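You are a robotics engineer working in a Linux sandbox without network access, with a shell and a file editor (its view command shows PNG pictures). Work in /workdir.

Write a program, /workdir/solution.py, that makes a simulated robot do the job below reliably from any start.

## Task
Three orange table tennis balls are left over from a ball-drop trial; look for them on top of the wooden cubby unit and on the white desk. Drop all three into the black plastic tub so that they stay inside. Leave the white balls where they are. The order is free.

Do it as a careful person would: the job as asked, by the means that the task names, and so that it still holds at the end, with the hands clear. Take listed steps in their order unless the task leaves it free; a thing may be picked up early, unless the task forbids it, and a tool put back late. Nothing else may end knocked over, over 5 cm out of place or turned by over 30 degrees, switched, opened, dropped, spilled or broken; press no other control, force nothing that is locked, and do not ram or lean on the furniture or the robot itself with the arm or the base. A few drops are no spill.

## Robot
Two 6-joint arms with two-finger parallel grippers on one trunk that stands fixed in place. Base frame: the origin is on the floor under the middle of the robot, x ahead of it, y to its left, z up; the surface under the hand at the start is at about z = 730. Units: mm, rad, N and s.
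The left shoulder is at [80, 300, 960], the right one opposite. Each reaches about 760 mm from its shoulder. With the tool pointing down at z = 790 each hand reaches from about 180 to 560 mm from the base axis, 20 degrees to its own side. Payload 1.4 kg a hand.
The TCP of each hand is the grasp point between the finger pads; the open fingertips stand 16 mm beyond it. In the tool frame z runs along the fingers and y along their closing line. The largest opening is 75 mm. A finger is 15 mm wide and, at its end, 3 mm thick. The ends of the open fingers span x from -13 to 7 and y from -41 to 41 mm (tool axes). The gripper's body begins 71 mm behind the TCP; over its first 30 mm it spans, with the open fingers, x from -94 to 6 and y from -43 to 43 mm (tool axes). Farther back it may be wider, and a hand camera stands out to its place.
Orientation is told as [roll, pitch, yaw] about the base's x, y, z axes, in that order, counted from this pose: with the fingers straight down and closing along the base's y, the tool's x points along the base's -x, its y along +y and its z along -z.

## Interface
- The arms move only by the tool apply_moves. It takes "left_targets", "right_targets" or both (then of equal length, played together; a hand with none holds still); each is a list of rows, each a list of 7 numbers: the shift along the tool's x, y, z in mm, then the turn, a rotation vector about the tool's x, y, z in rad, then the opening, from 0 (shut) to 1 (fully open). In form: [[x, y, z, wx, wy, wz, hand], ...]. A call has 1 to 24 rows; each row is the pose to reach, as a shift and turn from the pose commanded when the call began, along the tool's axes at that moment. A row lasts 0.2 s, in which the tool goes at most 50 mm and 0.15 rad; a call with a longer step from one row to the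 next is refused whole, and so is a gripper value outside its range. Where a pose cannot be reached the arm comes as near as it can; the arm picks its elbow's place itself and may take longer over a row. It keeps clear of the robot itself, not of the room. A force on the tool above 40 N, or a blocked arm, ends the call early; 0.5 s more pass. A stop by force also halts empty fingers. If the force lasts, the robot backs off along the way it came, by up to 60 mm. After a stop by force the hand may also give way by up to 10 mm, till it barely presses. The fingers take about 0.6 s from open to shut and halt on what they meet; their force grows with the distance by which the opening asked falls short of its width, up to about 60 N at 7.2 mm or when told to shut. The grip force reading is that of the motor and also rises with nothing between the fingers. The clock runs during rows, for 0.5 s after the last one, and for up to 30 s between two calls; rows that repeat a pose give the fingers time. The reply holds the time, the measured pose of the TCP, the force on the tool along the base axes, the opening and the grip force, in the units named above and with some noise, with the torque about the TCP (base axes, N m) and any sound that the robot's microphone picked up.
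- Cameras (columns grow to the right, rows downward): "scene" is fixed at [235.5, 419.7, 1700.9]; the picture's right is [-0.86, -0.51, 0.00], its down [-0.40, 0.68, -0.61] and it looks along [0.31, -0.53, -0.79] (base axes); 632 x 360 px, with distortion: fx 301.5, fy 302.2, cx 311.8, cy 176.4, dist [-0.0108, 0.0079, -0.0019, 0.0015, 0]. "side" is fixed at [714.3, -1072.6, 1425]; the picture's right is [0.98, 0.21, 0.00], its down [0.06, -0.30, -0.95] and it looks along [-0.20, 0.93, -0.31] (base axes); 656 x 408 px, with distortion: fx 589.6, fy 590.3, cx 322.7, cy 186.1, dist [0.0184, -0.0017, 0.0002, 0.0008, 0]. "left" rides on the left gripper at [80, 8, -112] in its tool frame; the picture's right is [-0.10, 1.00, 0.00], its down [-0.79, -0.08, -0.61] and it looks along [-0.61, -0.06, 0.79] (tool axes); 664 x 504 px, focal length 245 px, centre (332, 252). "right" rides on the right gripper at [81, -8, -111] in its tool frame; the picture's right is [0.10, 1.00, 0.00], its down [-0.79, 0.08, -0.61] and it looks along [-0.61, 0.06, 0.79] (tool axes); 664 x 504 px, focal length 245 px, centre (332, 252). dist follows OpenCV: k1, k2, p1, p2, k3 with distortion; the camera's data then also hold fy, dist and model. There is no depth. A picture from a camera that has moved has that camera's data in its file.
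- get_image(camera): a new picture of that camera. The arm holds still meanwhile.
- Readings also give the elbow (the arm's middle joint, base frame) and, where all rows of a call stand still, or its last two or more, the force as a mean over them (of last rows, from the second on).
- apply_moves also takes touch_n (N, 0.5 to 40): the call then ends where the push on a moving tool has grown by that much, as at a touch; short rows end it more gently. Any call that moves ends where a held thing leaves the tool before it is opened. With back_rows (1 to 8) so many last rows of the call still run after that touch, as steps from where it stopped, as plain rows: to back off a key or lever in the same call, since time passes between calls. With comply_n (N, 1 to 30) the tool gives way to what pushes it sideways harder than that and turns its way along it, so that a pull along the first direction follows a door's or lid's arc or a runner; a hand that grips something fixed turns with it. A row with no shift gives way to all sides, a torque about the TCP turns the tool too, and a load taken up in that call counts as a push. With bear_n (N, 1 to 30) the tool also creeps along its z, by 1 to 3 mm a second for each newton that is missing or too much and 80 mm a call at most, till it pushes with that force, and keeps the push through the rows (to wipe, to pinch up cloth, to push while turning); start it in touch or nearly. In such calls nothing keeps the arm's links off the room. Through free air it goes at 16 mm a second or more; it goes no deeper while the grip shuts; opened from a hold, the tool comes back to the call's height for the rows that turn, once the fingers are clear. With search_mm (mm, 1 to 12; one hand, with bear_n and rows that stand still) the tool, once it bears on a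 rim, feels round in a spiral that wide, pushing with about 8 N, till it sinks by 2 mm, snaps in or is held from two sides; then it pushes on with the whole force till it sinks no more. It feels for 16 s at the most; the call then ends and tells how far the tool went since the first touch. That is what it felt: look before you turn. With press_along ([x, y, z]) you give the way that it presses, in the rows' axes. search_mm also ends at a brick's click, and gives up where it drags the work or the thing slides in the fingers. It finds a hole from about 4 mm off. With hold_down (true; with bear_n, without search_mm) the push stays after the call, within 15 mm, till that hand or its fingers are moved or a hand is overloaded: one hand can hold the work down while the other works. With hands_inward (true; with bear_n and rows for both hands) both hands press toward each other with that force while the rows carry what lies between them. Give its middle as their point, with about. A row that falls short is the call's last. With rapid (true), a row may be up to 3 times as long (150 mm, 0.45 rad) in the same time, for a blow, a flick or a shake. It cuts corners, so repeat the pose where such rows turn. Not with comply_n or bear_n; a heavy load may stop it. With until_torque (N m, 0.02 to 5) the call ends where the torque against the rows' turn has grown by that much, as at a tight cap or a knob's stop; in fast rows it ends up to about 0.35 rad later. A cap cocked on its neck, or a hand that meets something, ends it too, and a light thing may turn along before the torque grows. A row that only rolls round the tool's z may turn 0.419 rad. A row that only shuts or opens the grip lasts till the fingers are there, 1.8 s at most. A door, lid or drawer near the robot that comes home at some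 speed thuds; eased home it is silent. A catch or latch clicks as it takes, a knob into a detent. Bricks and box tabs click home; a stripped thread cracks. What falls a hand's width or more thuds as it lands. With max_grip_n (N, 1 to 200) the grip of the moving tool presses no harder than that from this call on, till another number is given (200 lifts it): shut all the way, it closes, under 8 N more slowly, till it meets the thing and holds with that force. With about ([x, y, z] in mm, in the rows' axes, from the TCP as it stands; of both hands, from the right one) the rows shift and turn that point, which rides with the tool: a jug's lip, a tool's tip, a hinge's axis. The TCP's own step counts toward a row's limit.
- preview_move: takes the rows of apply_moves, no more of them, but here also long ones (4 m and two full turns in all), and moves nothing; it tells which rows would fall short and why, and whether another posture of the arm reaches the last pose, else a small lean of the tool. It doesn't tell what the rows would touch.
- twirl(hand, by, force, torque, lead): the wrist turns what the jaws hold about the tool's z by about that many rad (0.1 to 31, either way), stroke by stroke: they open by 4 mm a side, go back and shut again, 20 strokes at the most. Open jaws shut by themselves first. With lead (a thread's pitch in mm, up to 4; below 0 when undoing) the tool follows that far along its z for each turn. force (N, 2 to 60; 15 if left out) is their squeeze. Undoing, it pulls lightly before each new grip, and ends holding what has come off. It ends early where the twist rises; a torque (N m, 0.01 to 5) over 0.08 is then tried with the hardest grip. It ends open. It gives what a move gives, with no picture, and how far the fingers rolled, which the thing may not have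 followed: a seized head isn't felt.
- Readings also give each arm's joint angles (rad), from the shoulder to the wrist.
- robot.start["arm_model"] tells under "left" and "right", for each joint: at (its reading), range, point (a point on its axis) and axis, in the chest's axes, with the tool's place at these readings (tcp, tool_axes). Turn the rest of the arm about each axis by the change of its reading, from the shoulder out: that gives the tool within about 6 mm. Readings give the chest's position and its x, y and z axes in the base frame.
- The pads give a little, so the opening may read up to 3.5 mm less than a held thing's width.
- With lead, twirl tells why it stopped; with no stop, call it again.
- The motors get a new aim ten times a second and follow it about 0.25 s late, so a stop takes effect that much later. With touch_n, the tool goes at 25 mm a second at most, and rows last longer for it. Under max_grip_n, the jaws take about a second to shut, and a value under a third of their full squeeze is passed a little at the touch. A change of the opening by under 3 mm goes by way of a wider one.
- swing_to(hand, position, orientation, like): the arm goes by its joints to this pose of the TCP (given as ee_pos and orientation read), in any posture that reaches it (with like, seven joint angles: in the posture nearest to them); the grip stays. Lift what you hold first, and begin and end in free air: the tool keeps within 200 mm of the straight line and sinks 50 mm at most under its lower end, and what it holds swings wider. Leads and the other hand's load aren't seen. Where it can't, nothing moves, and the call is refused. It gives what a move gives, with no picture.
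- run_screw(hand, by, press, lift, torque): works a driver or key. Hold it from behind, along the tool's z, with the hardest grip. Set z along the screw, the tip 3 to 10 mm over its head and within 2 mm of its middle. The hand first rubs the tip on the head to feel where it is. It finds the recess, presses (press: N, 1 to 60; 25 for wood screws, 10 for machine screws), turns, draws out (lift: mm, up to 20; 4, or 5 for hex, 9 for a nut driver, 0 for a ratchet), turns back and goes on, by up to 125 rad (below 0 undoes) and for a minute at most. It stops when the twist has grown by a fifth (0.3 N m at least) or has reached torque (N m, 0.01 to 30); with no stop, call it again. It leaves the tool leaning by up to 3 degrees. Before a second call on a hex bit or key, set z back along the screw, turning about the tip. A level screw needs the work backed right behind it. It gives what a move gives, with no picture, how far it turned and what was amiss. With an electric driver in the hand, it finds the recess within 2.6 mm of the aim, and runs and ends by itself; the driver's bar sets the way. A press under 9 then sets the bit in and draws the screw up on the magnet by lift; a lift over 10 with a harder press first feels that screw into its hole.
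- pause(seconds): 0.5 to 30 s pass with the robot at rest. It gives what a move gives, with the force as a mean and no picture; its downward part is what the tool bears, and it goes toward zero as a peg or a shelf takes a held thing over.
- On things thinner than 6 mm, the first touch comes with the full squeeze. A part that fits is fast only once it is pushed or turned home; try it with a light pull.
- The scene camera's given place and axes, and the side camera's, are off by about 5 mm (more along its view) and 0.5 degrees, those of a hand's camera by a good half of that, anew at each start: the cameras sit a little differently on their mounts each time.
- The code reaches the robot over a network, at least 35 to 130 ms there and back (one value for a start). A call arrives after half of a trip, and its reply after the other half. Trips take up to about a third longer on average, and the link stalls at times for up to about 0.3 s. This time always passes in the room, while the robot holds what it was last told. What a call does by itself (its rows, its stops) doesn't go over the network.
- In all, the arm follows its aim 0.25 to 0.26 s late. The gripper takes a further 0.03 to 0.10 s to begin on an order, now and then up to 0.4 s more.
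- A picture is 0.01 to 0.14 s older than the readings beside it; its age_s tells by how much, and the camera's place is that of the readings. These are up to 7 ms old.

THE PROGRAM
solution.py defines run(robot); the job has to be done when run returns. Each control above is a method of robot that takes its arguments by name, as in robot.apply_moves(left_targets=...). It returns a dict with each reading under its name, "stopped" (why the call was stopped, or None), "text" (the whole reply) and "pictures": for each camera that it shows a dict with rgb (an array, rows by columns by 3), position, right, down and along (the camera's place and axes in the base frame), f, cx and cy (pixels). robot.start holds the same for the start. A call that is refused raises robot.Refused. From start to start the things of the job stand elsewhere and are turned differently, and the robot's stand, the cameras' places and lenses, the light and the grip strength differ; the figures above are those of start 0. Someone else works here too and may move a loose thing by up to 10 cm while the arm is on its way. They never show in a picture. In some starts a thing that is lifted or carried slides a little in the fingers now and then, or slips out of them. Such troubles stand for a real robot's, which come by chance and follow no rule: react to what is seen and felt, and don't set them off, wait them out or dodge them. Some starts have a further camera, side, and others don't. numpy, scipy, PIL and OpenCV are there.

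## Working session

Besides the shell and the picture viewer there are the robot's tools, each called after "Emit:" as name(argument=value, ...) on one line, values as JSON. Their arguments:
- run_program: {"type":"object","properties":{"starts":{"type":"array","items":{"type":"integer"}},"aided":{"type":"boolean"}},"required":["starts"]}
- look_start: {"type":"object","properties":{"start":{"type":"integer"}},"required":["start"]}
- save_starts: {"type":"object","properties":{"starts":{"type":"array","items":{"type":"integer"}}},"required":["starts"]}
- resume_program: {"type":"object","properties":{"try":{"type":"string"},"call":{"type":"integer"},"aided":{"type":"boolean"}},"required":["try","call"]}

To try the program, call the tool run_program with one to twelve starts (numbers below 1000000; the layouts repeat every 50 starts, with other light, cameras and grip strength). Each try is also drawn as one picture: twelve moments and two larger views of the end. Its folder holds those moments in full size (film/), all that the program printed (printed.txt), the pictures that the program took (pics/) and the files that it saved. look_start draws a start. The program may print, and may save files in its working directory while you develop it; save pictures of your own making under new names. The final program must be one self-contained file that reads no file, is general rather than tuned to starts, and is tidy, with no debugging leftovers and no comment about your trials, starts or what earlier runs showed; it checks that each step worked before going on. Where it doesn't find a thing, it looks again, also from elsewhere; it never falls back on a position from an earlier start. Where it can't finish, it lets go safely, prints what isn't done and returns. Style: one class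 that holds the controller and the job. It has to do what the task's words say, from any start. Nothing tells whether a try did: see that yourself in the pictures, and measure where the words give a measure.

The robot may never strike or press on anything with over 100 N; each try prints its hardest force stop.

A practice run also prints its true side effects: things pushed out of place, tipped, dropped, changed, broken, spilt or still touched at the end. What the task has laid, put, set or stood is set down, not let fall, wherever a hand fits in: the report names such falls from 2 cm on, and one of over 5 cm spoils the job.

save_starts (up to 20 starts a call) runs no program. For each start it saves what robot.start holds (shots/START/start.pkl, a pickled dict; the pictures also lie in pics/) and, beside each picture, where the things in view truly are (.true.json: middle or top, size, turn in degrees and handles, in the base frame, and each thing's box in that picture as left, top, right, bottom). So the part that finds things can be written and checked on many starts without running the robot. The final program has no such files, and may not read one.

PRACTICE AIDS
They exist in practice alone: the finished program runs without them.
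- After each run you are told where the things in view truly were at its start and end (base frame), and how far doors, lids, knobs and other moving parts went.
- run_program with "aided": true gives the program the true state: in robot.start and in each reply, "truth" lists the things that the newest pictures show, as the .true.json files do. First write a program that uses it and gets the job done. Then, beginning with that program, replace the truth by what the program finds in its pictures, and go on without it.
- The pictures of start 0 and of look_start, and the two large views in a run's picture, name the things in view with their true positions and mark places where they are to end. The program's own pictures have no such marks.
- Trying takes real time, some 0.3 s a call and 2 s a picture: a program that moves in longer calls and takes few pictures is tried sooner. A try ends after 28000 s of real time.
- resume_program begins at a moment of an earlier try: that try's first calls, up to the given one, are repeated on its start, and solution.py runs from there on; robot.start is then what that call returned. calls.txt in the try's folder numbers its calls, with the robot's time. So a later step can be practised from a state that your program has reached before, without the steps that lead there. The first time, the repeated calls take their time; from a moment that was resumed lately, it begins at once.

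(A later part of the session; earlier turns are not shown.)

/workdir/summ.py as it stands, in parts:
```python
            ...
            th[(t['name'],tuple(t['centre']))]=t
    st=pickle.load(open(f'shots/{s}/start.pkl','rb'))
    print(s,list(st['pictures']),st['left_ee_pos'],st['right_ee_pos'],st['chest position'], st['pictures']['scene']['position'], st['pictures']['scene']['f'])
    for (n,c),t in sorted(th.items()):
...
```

View /workdir/tmp/a.png

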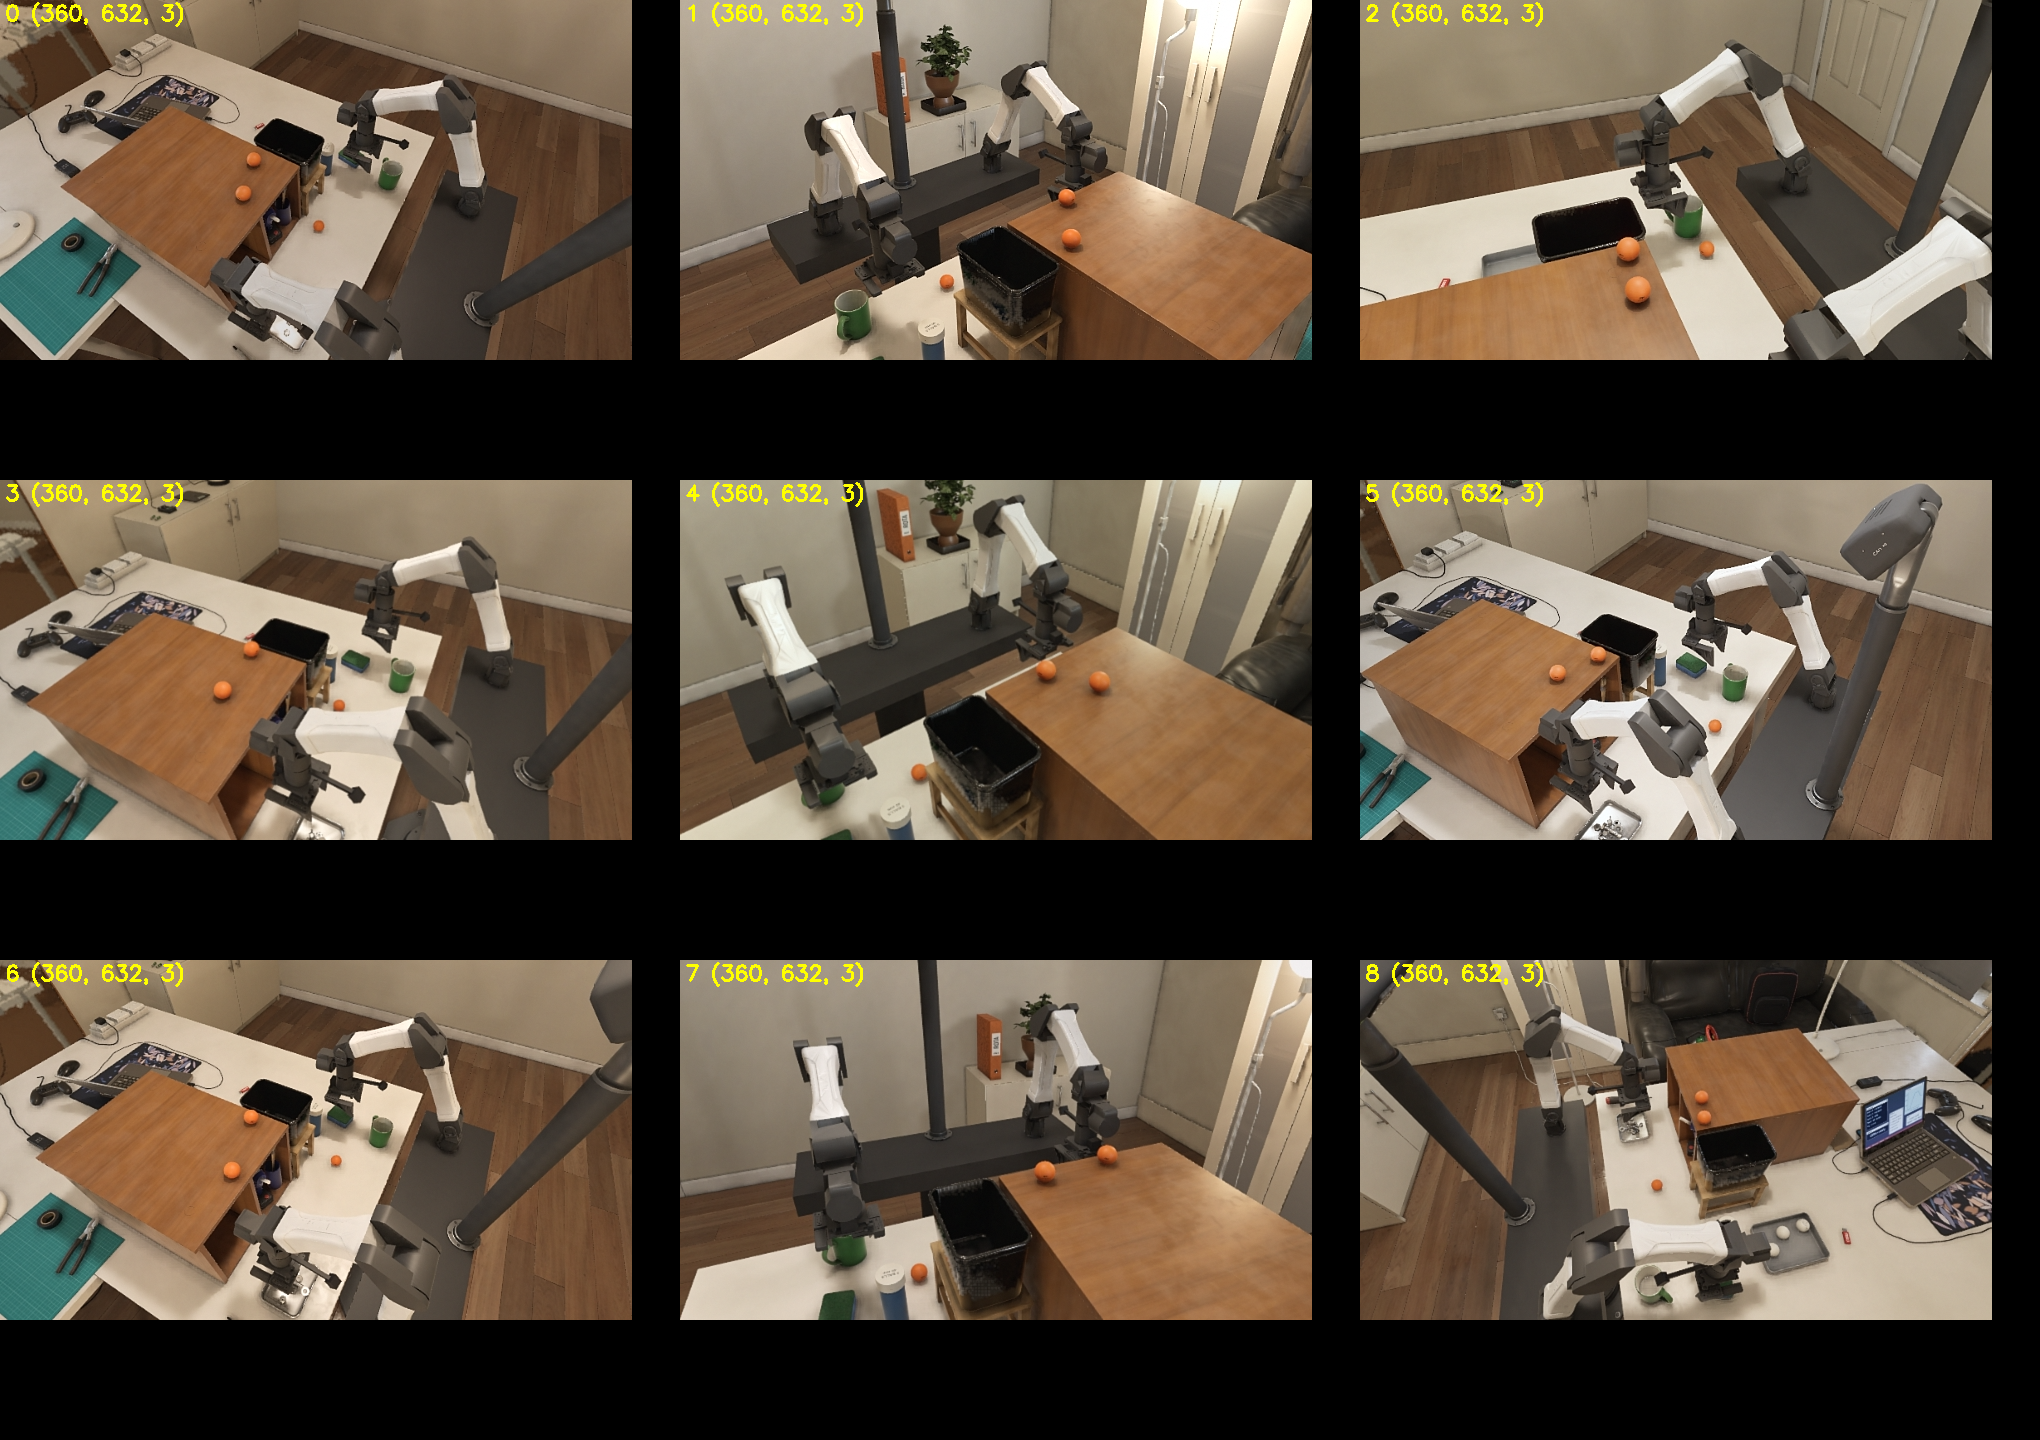

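```bash
cd /workdir; python3 - <<'E'
import pickle,cv2,numpy as np
def mont(items,out,cols=3,W=660,H=410):
    ims=[]
    for s,cam in items:
        st=pickle.load(open(f'shots/{s}/start.pkl','rb'))
        im=st['pictures'][cam]['rgb'][:,:,::-1].copy()
        c=np.zeros((H,W,3),np.uint8); h,w=min(im.shape[0],H),min(im.shape[1],W); c[:h,:w]=im[:h,:w]
        cv2.putText(c,f'{s} {cam}',(5,20),0,0.7,(0,255,255),2); ims.append(c)
    while len(ims)%cols: ims.append(ims[0]*0)
    cv2.imwrite(out,np.vstack([np.hstack(ims[i:i+cols]) for i in range(0,len(ims),cols)]))
mont([(28,'scene'),(28,'side'),(28,'left'),(28,'right'),(5,'side'),(20,'scene'),(20,'side'),(25,'scene'),(25,'side')],'tmp/a.png')
for s in range(30):
    st=pickle.load(open(f'shots/{s}/start.pkl','rb'))
    p=st['pictures']['side'];print(s,p['position'],p['along'],p['f'],p['rgb'].shape, st['left_orientation'],st['right_orientation'])
E
```

```text
0 [  714.3 -1072.6  1425. ] [-0.1991  0.9306 -0.3072] 589.6 (408, 656, 3) [-0.009, -0.002, 0.0] [0.005, -0.007, 0.002]
1 [  271.5 -1173.6  1323.8] [ 0.2321  0.9448 -0.2314] 589.6 (408, 656, 3) [0.007, 0.002, -0.003] [0.009, 0.0, -0.002]
2 [1194.  -280.6 1275.6] [-0.9419  0.2614 -0.2109] 477.3 (408, 656, 3) [0.007, 0.001, -0.003] [-0.009, -0.003, 0.002]
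3 [1151.1 -514.8 1288. ] [-0.7629  0.5974 -0.247 ] 470.5 (408, 656, 3) [0.005, -0.003, 0.0] [0.007, -0.005, 0.0]
4 [  943.3 -1013.5  1459.3] [-0.4427  0.833  -0.3318] 589.6 (408, 656, 3) [-0.005, -0.007, 0.0] [-0.007, 0.002, 0.001]
5 [1154.  -330.9 1281.3] [-0.8937  0.3913 -0.2196] 481.4 (408, 656, 3) [-0.007, 0.012, -0.01] [-0.007, -0.007, 0.008]
6 [1488.5 -359.2 1403.3] [-0.9147  0.2903 -0.2813] 589.6 (408, 656, 3) [0.006, 0.003, 0.0] [0.007, -0.005, 0.002]
7 [  957.3 -1000.7  1428.4] [-0.4843  0.8134 -0.3222] 589.6 (408, 656, 3) [0.007, 0.002, -0.009] [-0.007, -0.002, 0.0]
8 [ 860.  -599.  1369.2] [-0.5633  0.7377 -0.372 ] 442.3 (408, 656, 3) [0.009, -0.003, -0.003] [0.002, -0.005, 0.0]
9 [  565.3 -1106.4  1398.2] [-0.0691  0.9539 -0.2919] 589.6 (408, 656, 3) [0.009, -0.014, 0.001] [0.005, -0.004, -0.002]
10 [ 445.6 -855.2 1244.7] [ 0.0747  0.9724 -0.2212] 467.2 (408, 656, 3) [-0.005, -0.007, -0.01] [-0.007, -0.005, 0.009]
11 [1185.7 -230.  1283.5] [-0.9443  0.2194 -0.2453] 441.2 (408, 656, 3) [-0.005, -0.002, -0.005] [-0.007, 0.013, 0.005]
12 [ 629.1 -780.8 1247.2] [-0.2699  0.9233 -0.2733] 370.9 (408, 656, 3) [-0.01, -0.001, 0.0] [0.007, -0.003, 0.007]
13 [ 816.7 -712.7 1301.9] [-0.4512  0.8346 -0.316 ] 395.5 (408, 656, 3) [-0.007, 0.014, -0.009] [0.007, 0.0, 0.002]
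14 [ 660.  -806.5 1262.9] [-0.2434  0.9309 -0.2724] 409.2 (408, 656, 3) [0.007, -0.007, -0.009] [-0.007, 0.002, 0.009]
15 [ 914.  -658.7 1194.4] [-0.536   0.8308 -0.15  ] 407.4 (408, 656, 3) [0.005, 0.007, -0.009] [0.007, -0.005, 0.003]
16 [ 949.3 -618.2 1276.3] [-0.59    0.7789 -0.2127] 497.1 (408, 656, 3) [-0.005, -0.009, 0.0] [0.007, 0.0, 0.0]
17 [ 618.1 -802.7 1235.8] [-0.1807  0.9591 -0.2179] 406.8 (408, 656, 3) [-0.004, -0.005, -0.005] [0.007, -0.003, 0.005]
18 [ 556.2 -827.7 1270.9] [-0.0957  0.9641 -0.2476] 455.1 (408, 656, 3) [-0.005, -0.009, 0.0] [0.007, 0.005, 0.002]
19 [1149.8 -316.5 1269.8] [-0.9391  0.2771 -0.2034] 448.0 (408, 656, 3) [0.006, 0.0, -0.011] [0.007, 0.003, 0.004]
20 [ 627.9 -817.7 1198.3] [-0.2492  0.9498 -0.1889] 393.9 (408, 656, 3) [-0.007, -0.005, -0.01] [0.007, 0.0, 0.0]
21 [  841.9 -1063.8  1383.4] [-0.3442  0.898  -0.2743] 589.6 (408, 656, 3) [0.007, -0.004, 0.002] [0.005, -0.002, 0.009]
22 [1060.8 -409.3 1394.8] [-0.812   0.4318 -0.3927] 464.3 (408, 656, 3) [0.007, -0.002, -0.008] [0.005, -0.002, 0.0]
23 [  734.8 -1066.8  1467.6] [-0.2316  0.9103 -0.3431] 589.6 (408, 656, 3) [0.009, -0.009, -0.009] [-0.007, 0.002, 0.002]
24 [1097.2 -469.  1222.3] [-0.8225  0.5513 -0.1401] 494.7 (408, 656, 3) [0.003, 0.002, -0.011] [0.005, 0.003, 0.01]
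25 [ 488.6 -823.7 1200.1] [-0.0828  0.9791 -0.1857] 377.1 (408, 656, 3) [0.009, -0.007, -0.009] [-0.005, -0.008, 0.009]
26 [  275.6 -1116.2  1409.9] [ 0.1567  0.9336 -0.3222] 576.7 (408, 656, 3) [-0.007, 0.0, -0.003] [0.005, -0.005, 0.007]
27 [1097.4 -951.1 1262.6] [-0.5831  0.7887 -0.1947] 583.9 (408, 656, 3) [0.005, -0.014, -0.009] [-0.007, -0.005, 0.0]
28 [1417.  -668.8 1258. ] [-0.7835  0.6    -0.1617] 589.6 (408, 656, 3) [-0.012, -0.009, -0.01] [-0.007, 0.002, 0.001]
29 [ 299.2 -776.9 1395.4] [ 0.2661  0.872  -0.4109] 416.5 (408, 656, 3) [-0.009, 0.016, -0.002] [0.005, -0.002, 0.0]
```

View /workdir/tmp/a.png

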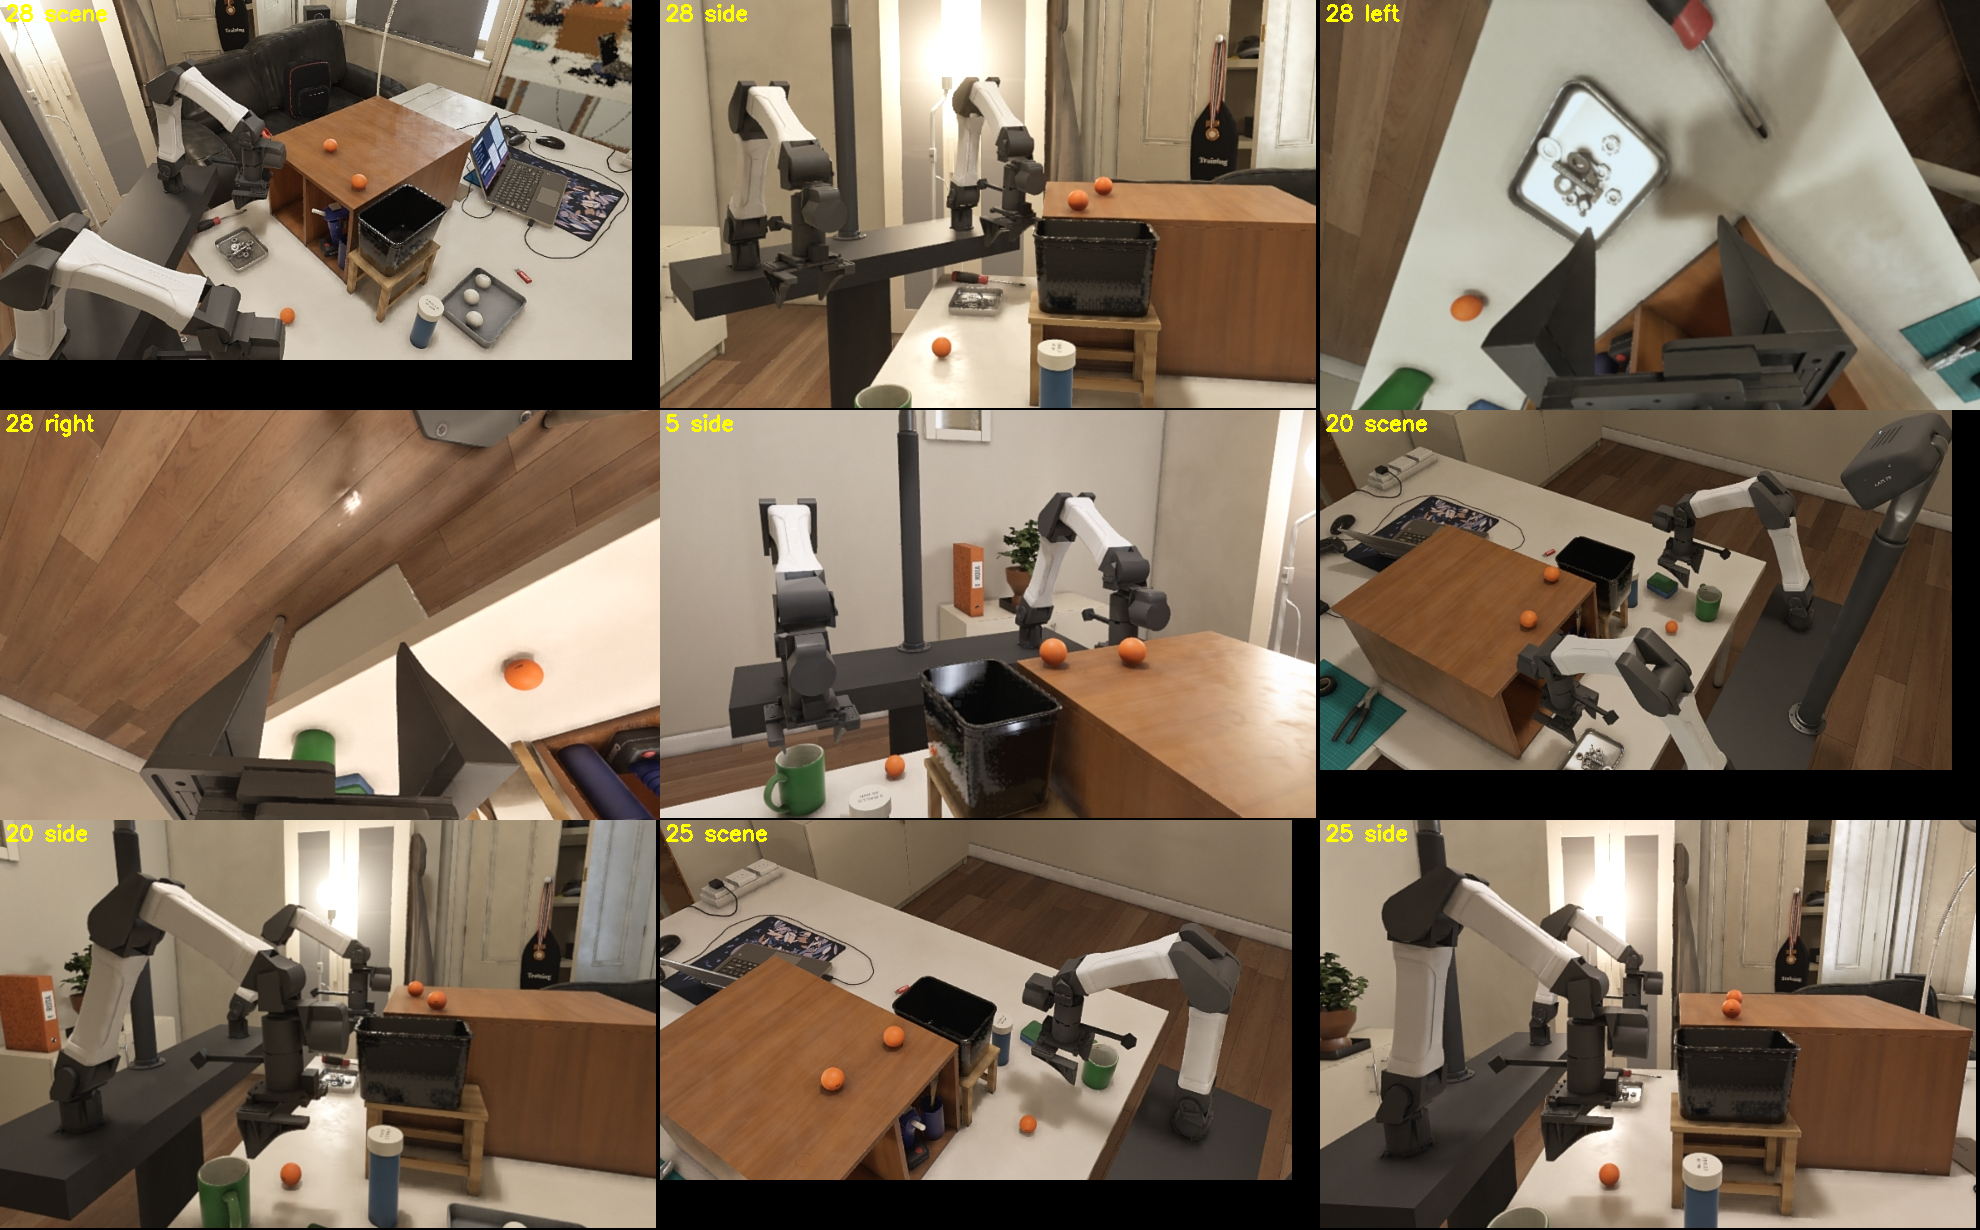

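```bash
cd /workdir; cat > truth.py <<'E'
import json,glob,pickle,os,numpy as np
def things(s):
    th={}
    for f in glob.glob(f'/workdir/shots/{s}/pics/*.true.json'):
        for t in json.load(open(f))['things']:
            th[(t['name'],tuple(t['centre']))]=t
    return list(th.values())
def start(s): return pickle.load(open(f'/workdir/shots/{s}/start.pkl','rb'))
def balls(s): return [np.array(t['centre']) for t in things(s) if t['name']=='table tennis ball']
def one(s,n):
    r=[t for t in things(s) if t['name']==n]; return r[0] if r else None
def world(s):
    # frame of the steel dish -> start 0 coordinates
    d=one(s,'steel dish'); a=np.radians(d['yaw']+90); R=np.array([[np.cos(a),-np.sin(a),0],[np.sin(a),np.cos(a),0],[0,0,1]])
    t=np.array(d['centre'])-R@np.array([385,250,740.]); return R,t
E
python3 - <<'E'
from truth import *
def mintilt(p,y0):
    r=np.hypot(p[0]-60,p[1]-y0)-20; h=p[2]-960
    for t in np.radians(np.arange(0,110,1)):
        if np.hypot(r-240.4*np.sin(t)+43.4*np.cos(t),h+240.4*np.cos(t)+43.4*np.sin(t))<512: return round(np.degrees(t))
for s in range(30):
    R,t=world(s)
    o=[]
    for b in sorted(balls(s),key=lambda b:b[2]):
        w=R.T@(b-t)
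        o.append(f"{w[0]:4.0f},{w[1]:4.0f} L{mintilt(b,300)} R{mintilt(b,-300)}")
    tb=np.array(one(s,'plastic tub')['centre']); tb[2]=1040
    print(s,t.round()[:2],' | '.join(o),'| tub',(R.T@(tb-t)).round()[:2],mintilt(tb,300),mintilt(tb,-300))
E
```

```text
0 [0. 0.]  474, -48 L13 R0 |  667,   5 L65 R66 |  619, 113 L47 R70 | tub [ 638. -133.] 77 48
1 [0. 0.]  350,-100 L2 R0 |  703, -12 L75 R72 |  580, 106 L40 R61 | tub [ 638. -133.] 77 48
2 [0. 0.]  326,-260 L32 R0 |  589, -21 L52 R48 |  599,  72 L46 R60 | tub [ 638. -133.] 77 48
3 [  0. 100.]  493,-177 L21 R0 |  695, -25 L64 R82 |  676, 126 L53 RNone | tub [ 638. -133.] 62 55
4 [-50.  50.]  431,-172 L11 R0 |  591,  68 L32 R56 |  683, 125 L46 R85 | tub [ 638. -133.] 59 42
5 [ 0. 50.]  318,-196 L7 R0 |  586, -14 L46 R54 |  629,  96 L47 R78 | tub [ 612. -137.] 64 46
6 [-50.  50.]  443,-192 L16 R0 |  649, -19 L49 R55 |  590, 151 L27 R69 | tub [ 638. -133.] 59 42
7 [-50.  50.]  469,-221 L25 R0 |  594,  22 L36 R51 |  582, 173 L25 R72 | tub [ 638. -133.] 59 42
8 [-50. 100.]  424, -46 L0 R0 |  578, -30 L34 R48 |  595,  50 L31 R62 | tub [ 638. -133.] 53 46
9 [-50.  50.]  347,-149 L0 R0 |  594,   6 L38 R49 |  577,  95 L28 R58 | tub [ 638. -133.] 59 42
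10 [  0. 100.]  290,-175 L0 R0 |  620, -26 L49 R64 |  626,  86 L44 R86 | tub [ 638. -133.] 62 55
11 [-50.  50.]  482,-238 L30 R0 |  670,  32 L49 R65 |  607,  47 L37 R56 | tub [ 638. -133.] 59 42
12 [-50.  50.]  480,-275 L38 R0 |  570,  -9 L35 R43 |  686,  41 L51 R70 | tub [ 638. -133.] 59 42
13 [0. 0.]  453,-194 L35 R0 |  601,  72 L46 R60 |  666, 115 L56 R81 | tub [ 638. -133.] 77 48
14 [  0. 100.]  468,-280 L34 R0 |  607, -19 L47 R63 |  588, 143 L35 R91 | tub [ 638. -133.] 62 55
15 [ 0. 50.]  373,-186 L12 R0 |  652,   3 L57 R68 |  577,  31 L41 R57 | tub [ 638. -133.] 68 51
16 [-50.  50.]  341, -82 L0 R0 |  619,  94 L36 R65 |  623, 173 L33 R81 | tub [ 638. -133.] 59 42
17 [0. 0.]  432,-140 L21 R0 |  603,  -4 L53 R52 |  697,  66 L66 R81 | tub [ 638. -133.] 77 48
18 [-50.  50.]  322,-162 L0 R0 |  611,   1 L41 R51 |  700,  33 L55 R72 | tub [ 638. -133.] 59 42
19 [-50.   0.]  384,-215 L23 R0 |  702, -32 L66 R59 |  600,   5 L43 R44 | tub [ 638. -133.] 66 39
20 [ 0. 50.]  406,-245 L28 R0 |  657, -12 L59 R67 |  609, 145 L41 R83 | tub [ 611. -147.] 65 45
21 [-50. 100.]  484,-183 L12 R0 |  628, -34 L43 R56 |  702,  17 L53 R78 | tub [ 638. -133.] 53 46
22 [-50.   0.]  443,-184 L24 R0 |  703, -34 L66 R59 |  568,  40 L35 R43 | tub [ 638. -133.] 66 39
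23 [0. 0.]  449, -82 L14 R0 |  688,   0 L70 R70 |  599, 150 L41 R71 | tub [ 638. -133.] 77 48
24 [-50. 100.]  349,-115 L0 R0 |  592, -23 L35 R51 |  577, 167 L23 R81 | tub [ 638. -133.] 53 46
25 [-50. -50.]  418,-141 L22 R0 |  656,   8 L58 R49 |  682, 146 L50 R70 | tub [ 638. -133.] 75 36
26 [-50. -50.]  463,-148 L30 R0 |  685, -11 L66 R53 |  676, 158 L48 R70 | tub [ 638. -133.] 75 36
27 [-50.  50.]  502,-261 L38 R0 |  624, -35 L46 R49 |  690,  17 L54 R67 | tub [ 638. -133.] 59 42
28 [ 213. -283.]  355, -35 L17 R2 |  616,  -5 L51 R84 |  675, 169 L31 RNone | tub [ 637. -133.] 80 None
29 [-50.   0.]  369,-135 L5 R0 |  694,   6 L60 R61 |  640, 136 L40 R67 | tub [ 638. -133.] 66 39
```

```bash
cd /workdir; python3 - <<'E'
from truth import *
import cv2
a=start(25)['pictures']['side']['rgb'][120:380,90:400,::-1]
b=start(0)['pictures']['side']['rgb'][60:320,130:440,::-1]
c=start(2)['pictures']['scene']['rgb'][30:290,160:470,::-1]
d=start(7)['pictures']['scene']['rgb'][60:320,30:340,::-1]
cv2.imwrite('tmp/a.png',cv2.resize(np.vstack([np.hstack([a,b]),np.hstack([c,d])]),None,fx=2.5,fy=2.5,interpolation=cv2.INTER_CUBIC))
E
```

```text
(no output)
```

View /workdir/tmp/a.png

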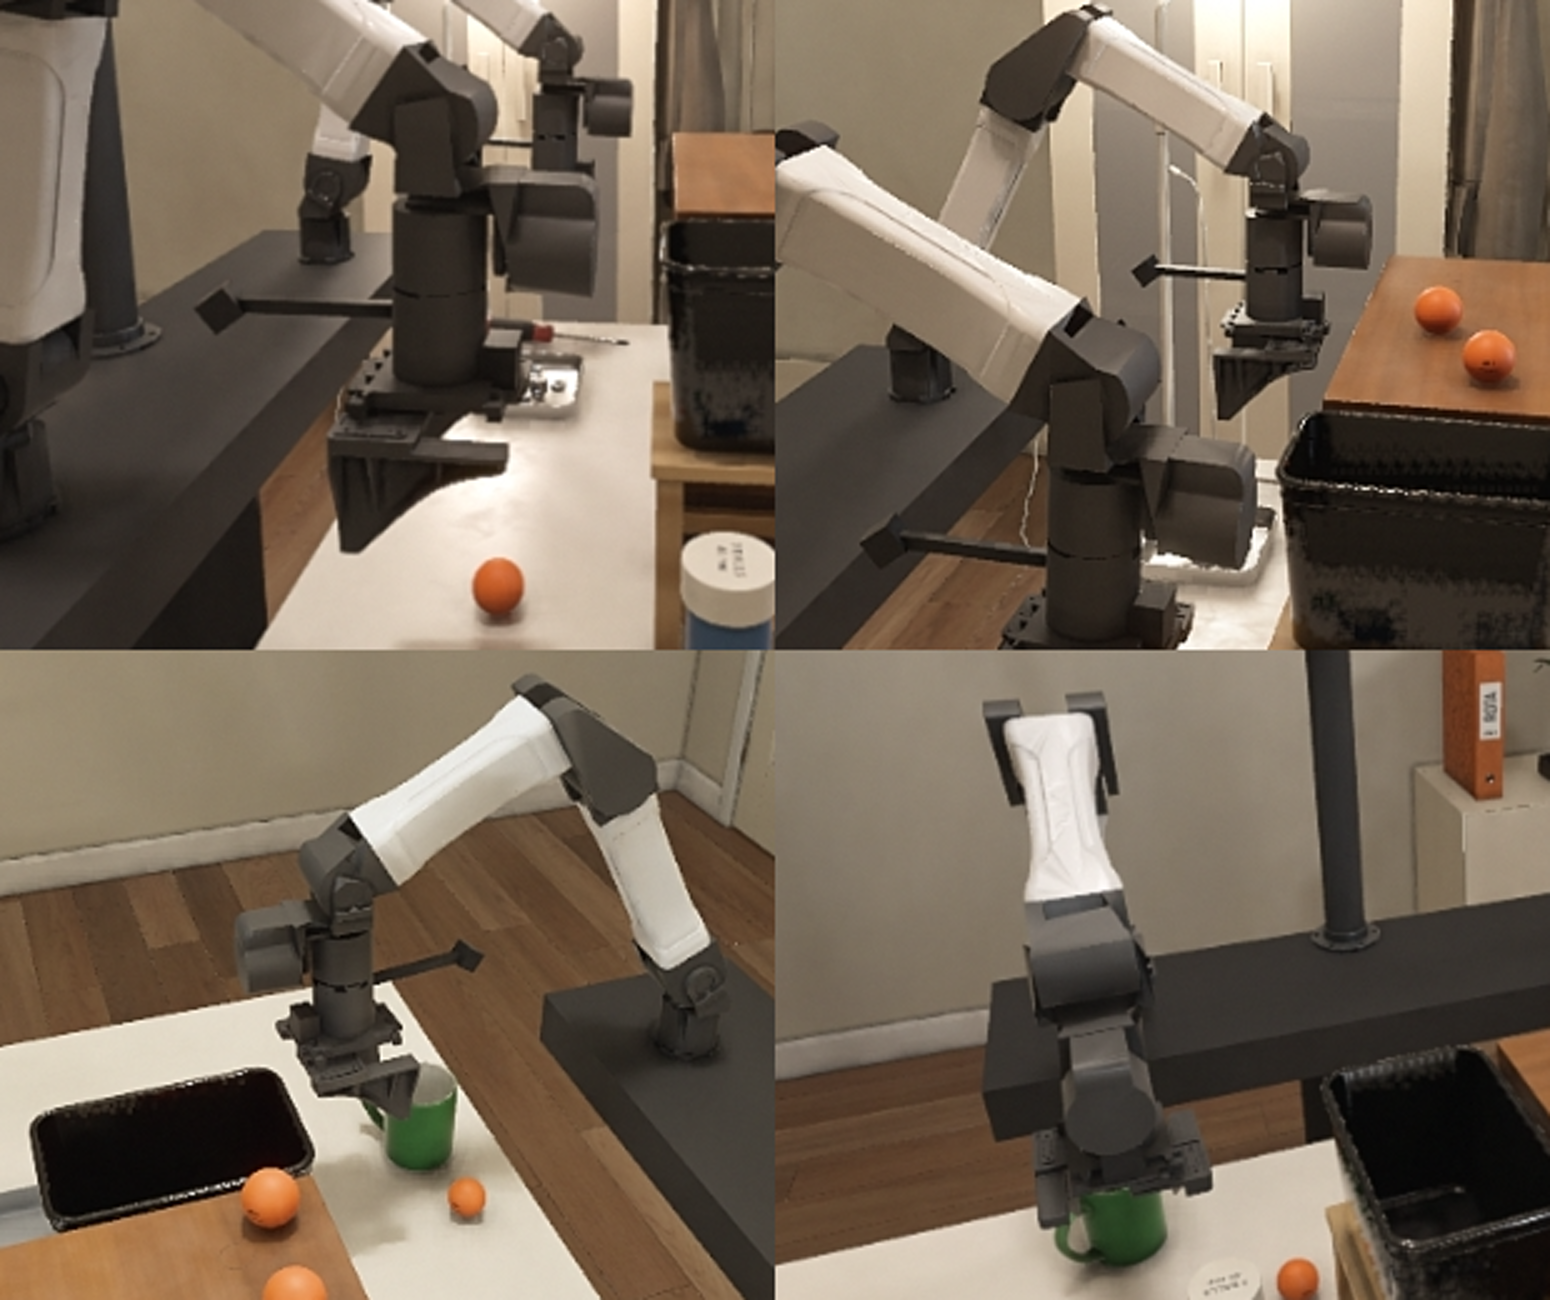

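```bash
cd /workdir; cat > cam.py <<'E'
import numpy as np,cv2
def KD(p):
    return np.array([[p['f'],0,p['cx']],[0,p.get('fy',p['f']),p['cy']],[0,0,1.]]),np.array(p.get('dist',[0]*5),float)
def axes(p): return np.array([p['right'],p['down'],p['along']],float)
def proj(p,X):
    X=np.atleast_2d(np.array(X,float)); c=(X-np.array(p['position']))@axes(p).T
    K,D=KD(p); return cv2.projectPoints(c,np.zeros(3),np.zeros(3),K,D)[0].reshape(-1,2)
def ray(p,uv):
    K,D=KD(p); n=cv2.undistortPoints(np.array(uv,float).reshape(-1,1,2),K,D).reshape(-1,2)
    d=np.c_[n,np.ones(len(n))]@axes(p); return d/np.linalg.norm(d,axis=1)[:,None]
def ortho(p,z,R=np.eye(3),t=np.zeros(3),x=(200,1100),y=(-500,500),step=2):
    xs=np.arange(x[1],x[0],-step); ys=np.arange(y[1],y[0],-step)
    X,Y=np.meshgrid(xs,ys,indexing='ij'); P=np.c_[X.ravel(),Y.ravel(),np.full(X.size,z)]@R.T+t
    uv=proj(p,P).astype(np.float32).reshape(X.shape+(2,))
    return cv2.remap(p['rgb'],uv[...,0],uv[...,1],cv2.INTER_LINEAR)
E
python3 - <<'E'
from truth import *; from cam import *
rows=[]
for z in (1026,730):
    ims=[]
    for s in (0,8,28):
        R,t=world(s); im=ortho(start(s)['pictures']['scene'],z,R,t,step=1.5)[:,:,::-1].copy()
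        for x in range(200,1100,100): cv2.line(im,(0,int((1100-x)/1.5)),(700,int((1100-x)/1.5)),(255,255,0),1); cv2.putText(im,str(x),(0,int((1100-x)/1.5)),0,.4,(0,255,255))
        for y in range(-500,500,100): cv2.line(im,(int((500-y)/1.5),0),(int((500-y)/1.5),700),(255,255,0),1); cv2.putText(im,str(y),(int((500-y)/1.5),12),0,.4,(0,255,255))
        ims.append(im)
    rows.append(np.hstack(ims))
cv2.imwrite('tmp/a.png',np.vstack(rows))
for s in range(30):
    st=start(s); o=[]
    for c in ('left','right'):
        p=st['pictures'][c]
        for t in json.load(open(f'shots/{s}/pics/000_{c}.true.json'))['things']:
            if t['name']=='table tennis ball' and 'box' in t:
                b=t['box']; d=ray(p,[(b[0]+b[2])/2,(b[1]+b[3])/2])[0]; e=np.array(t['centre'])-p['position']; L=np.linalg.norm(e)
                o.append(f"{c} {L:.0f} {np.degrees(np.cross(d,e/L)).round(1)}")
    print(s,o)
E
```

```text
0 ['left 461 [ 0.6 -0.7  1.3]', 'right 392 [-0.2  0.7  0.6]']
1 ['right 326 [ 1.  -1.4 -1.1]']
2 ['right 252 [1.6 0.9 0.3]']
3 ['left 492 [1.  0.1 0.6]', 'right 381 [0.6 1.4 1.8]']
4 ['left 520 [ 0.3  0.7 -1. ]', 'right 316 [ 0.8 -1.9 -1.2]']
5 ['right 295 [0.1 1.6 1.1]']
6 ['left 541 [-1.8 -1.   0.7]', 'right 306 [-2.8  2.2  0.7]']
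7 ['left 572 [-0.7 -0.4  0.3]', 'right 300 [-1.5  1.7  0.3]']
8 ['left 384 [1.2 0.  0.7]', 'right 443 [ 2.9 -0.   0.6]']
9 ['left 482 [-0.5  3.2 -5.5]', 'right 325 [-1.9  1.3  1.2]']
10 ['right 341 [-0.8  1.3  1.3]']
11 ['left 591 [-1.   0.5 -1.8]', 'right 299 [-0.3 -0.9 -0.6]']
12 ['right 283 [0.3 0.  0.1]']
13 ['right 304 [ 0.3 -0.7 -0.2]']
14 ['right 316 [ 0.4 -0.6 -0.1]']
15 ['right 306 [0.1 1.3 0.9]']
16 ['left 425 [-0.9  0.5 -0.9]', 'right 372 [1.7 1.1 1.1]']
17 ['right 319 [1.1 0.7 1. ]']
18 ['right 319 [-2.7 -0.   0.4]']
19 ['right 264 [-1.8 -1.3 -0.6]']
20 ['right 286 [ 0.1 -0.8 -0.4]']
21 ['left 508 [ 0.4  0.8 -0.9]', 'right 352 [ 0.2 -0.5 -0.3]']
22 ['left 575 [-1.3  0.4 -1.7]', 'right 287 [0.5 0.2 0.3]']
23 ['left 479 [ 0.7  1.1 -1.4]', 'right 361 [ 0.9 -0.7 -0.2]']
24 ['left 412 [ 0.2 -0.5  0.7]', 'right 382 [0.4 1.  1.2]']
25 ['left 575 [-1.7  1.7 -4.5]', 'right 308 [0.5 1.8 1.2]']
26 ['right 329 [2.2 1.1 2.2]']
27 ['right 297 [-0.4 -0.1 -0.2]']
28 ['left 477 [1.2 0.4 0.8]', 'right 391 [-1.7  1.2  0.1]']
29 ['right 302 [ 0.  -0.8 -0.6]']
```

View /workdir/tmp/a.png

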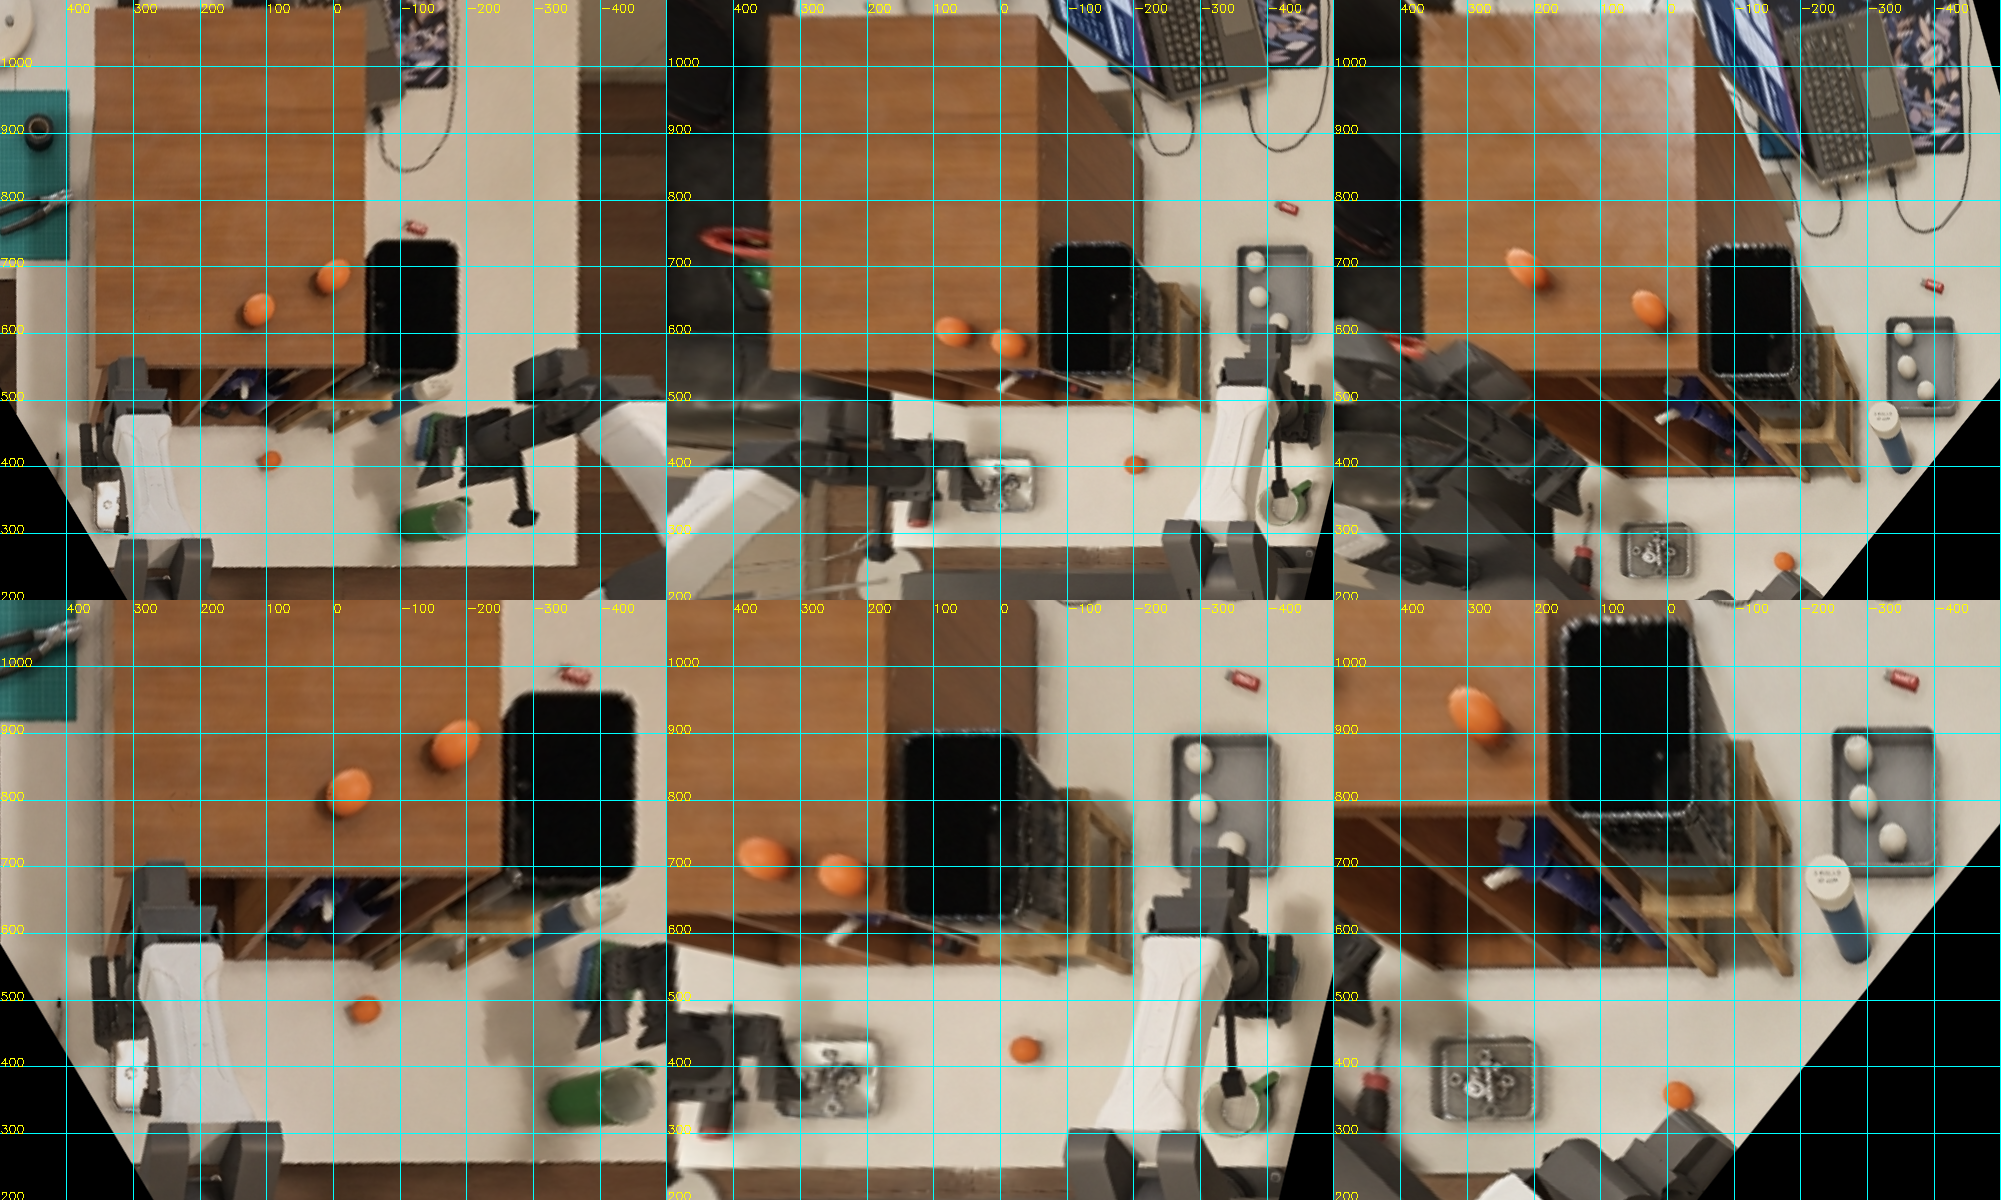

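```bash
cd /workdir; cat > solution.py <<'E'
import numpy as np, cv2, pickle, time, os
from scipy.spatial.transform import Rotation as Rot
DOWN=np.diag([-1.,1,-1])
def pose(r,h): return np.array(r[h+'_ee_pos'],float), Rot.from_euler('xyz',r[h+'_orientation']).as_matrix()@DOWN
def att(head,tilt,roll=0): return Rot.from_euler('z',head).as_matrix()@Rot.from_euler('y',-tilt).as_matrix()@DOWN@Rot.from_euler('z',roll).as_matrix()
class J:
    def __init__(s,robot):
        s.robot=robot; s.r=robot.start; s.cmd={h:pose(s.r,h) for h in('left','right')}; s.g={'left':1.,'right':1.}
    def move(s,h,p,R,g=None,step=30,hold=0,**kw):
        p0,R0=s.cmd[h]; g=s.g[h] if g is None else g
        d=R0.T@(np.array(p)-p0); w=Rot.from_matrix(R0.T@R).as_rotvec()
        n=max(1,int(np.ceil(max(np.linalg.norm(d)/step,np.linalg.norm(w)/.1))))
        rows=[list(d*k/n)+list(w*k/n)+[g] for k in range(1,n+1)]; rows+=rows[-1:]*hold
        s.r=s.robot.apply_moves(**{h+'_targets':[[float(x) for x in r] for r in rows]},**kw); s.cmd[h]=(np.array(p,float),R); s.g[h]=g
        q,Q=pose(s.r,h)
        print(h,'t',s.r['clock'],'cmd',np.round(p,1),'err',(q-p).round(1),np.degrees(Rot.from_matrix(Q@R.T).as_rotvec()).round(1),'F',s.r[h+'_force'],'w',s.r[h+'_width'],s.r['stopped'],list(s.r['pictures']),s.r[h+'_joint angles'])
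        return s.r
def run(robot):
    print(os.getcwd(), [m for m in dir(robot) if m[0]!='_'])
    j=J(robot); rad=np.radians
    j.move('left',[350,300,1000],att(0,rad(20)))
    j.move('left',[430,300,1150],att(0,rad(45)))
    print(j.r['text'])
    r=robot.get_image(camera='left'); print(r.keys(), r['text'])
    j.move('left',[600,280,1150],att(0,rad(70)))
    j.move('left',[740,280,1130],att(0,rad(85)))
    robot.get_image(camera='left')
    print(robot.preview_move(left_targets=[[0,0,100,0,0,0,1]])['text'])
    for z in range(1120,1050,-10):
        r=j.move('left',[740,280,z],att(0,rad(85)),hold=2)
        if r['stopped']: break
    robot.get_image(camera='side');robot.get_image(camera='left')
    print(j.r['text'])
    j.move('left',[700,280,1150],att(0,rad(85)))
    j.move('left',[800,280,1150],att(0,rad(70)))
    print(j.r['text'])
    j.move('left',[700,280,1150],att(0,rad(70)))
    print(j.r['text'])
E
```

```text
(no output)
```

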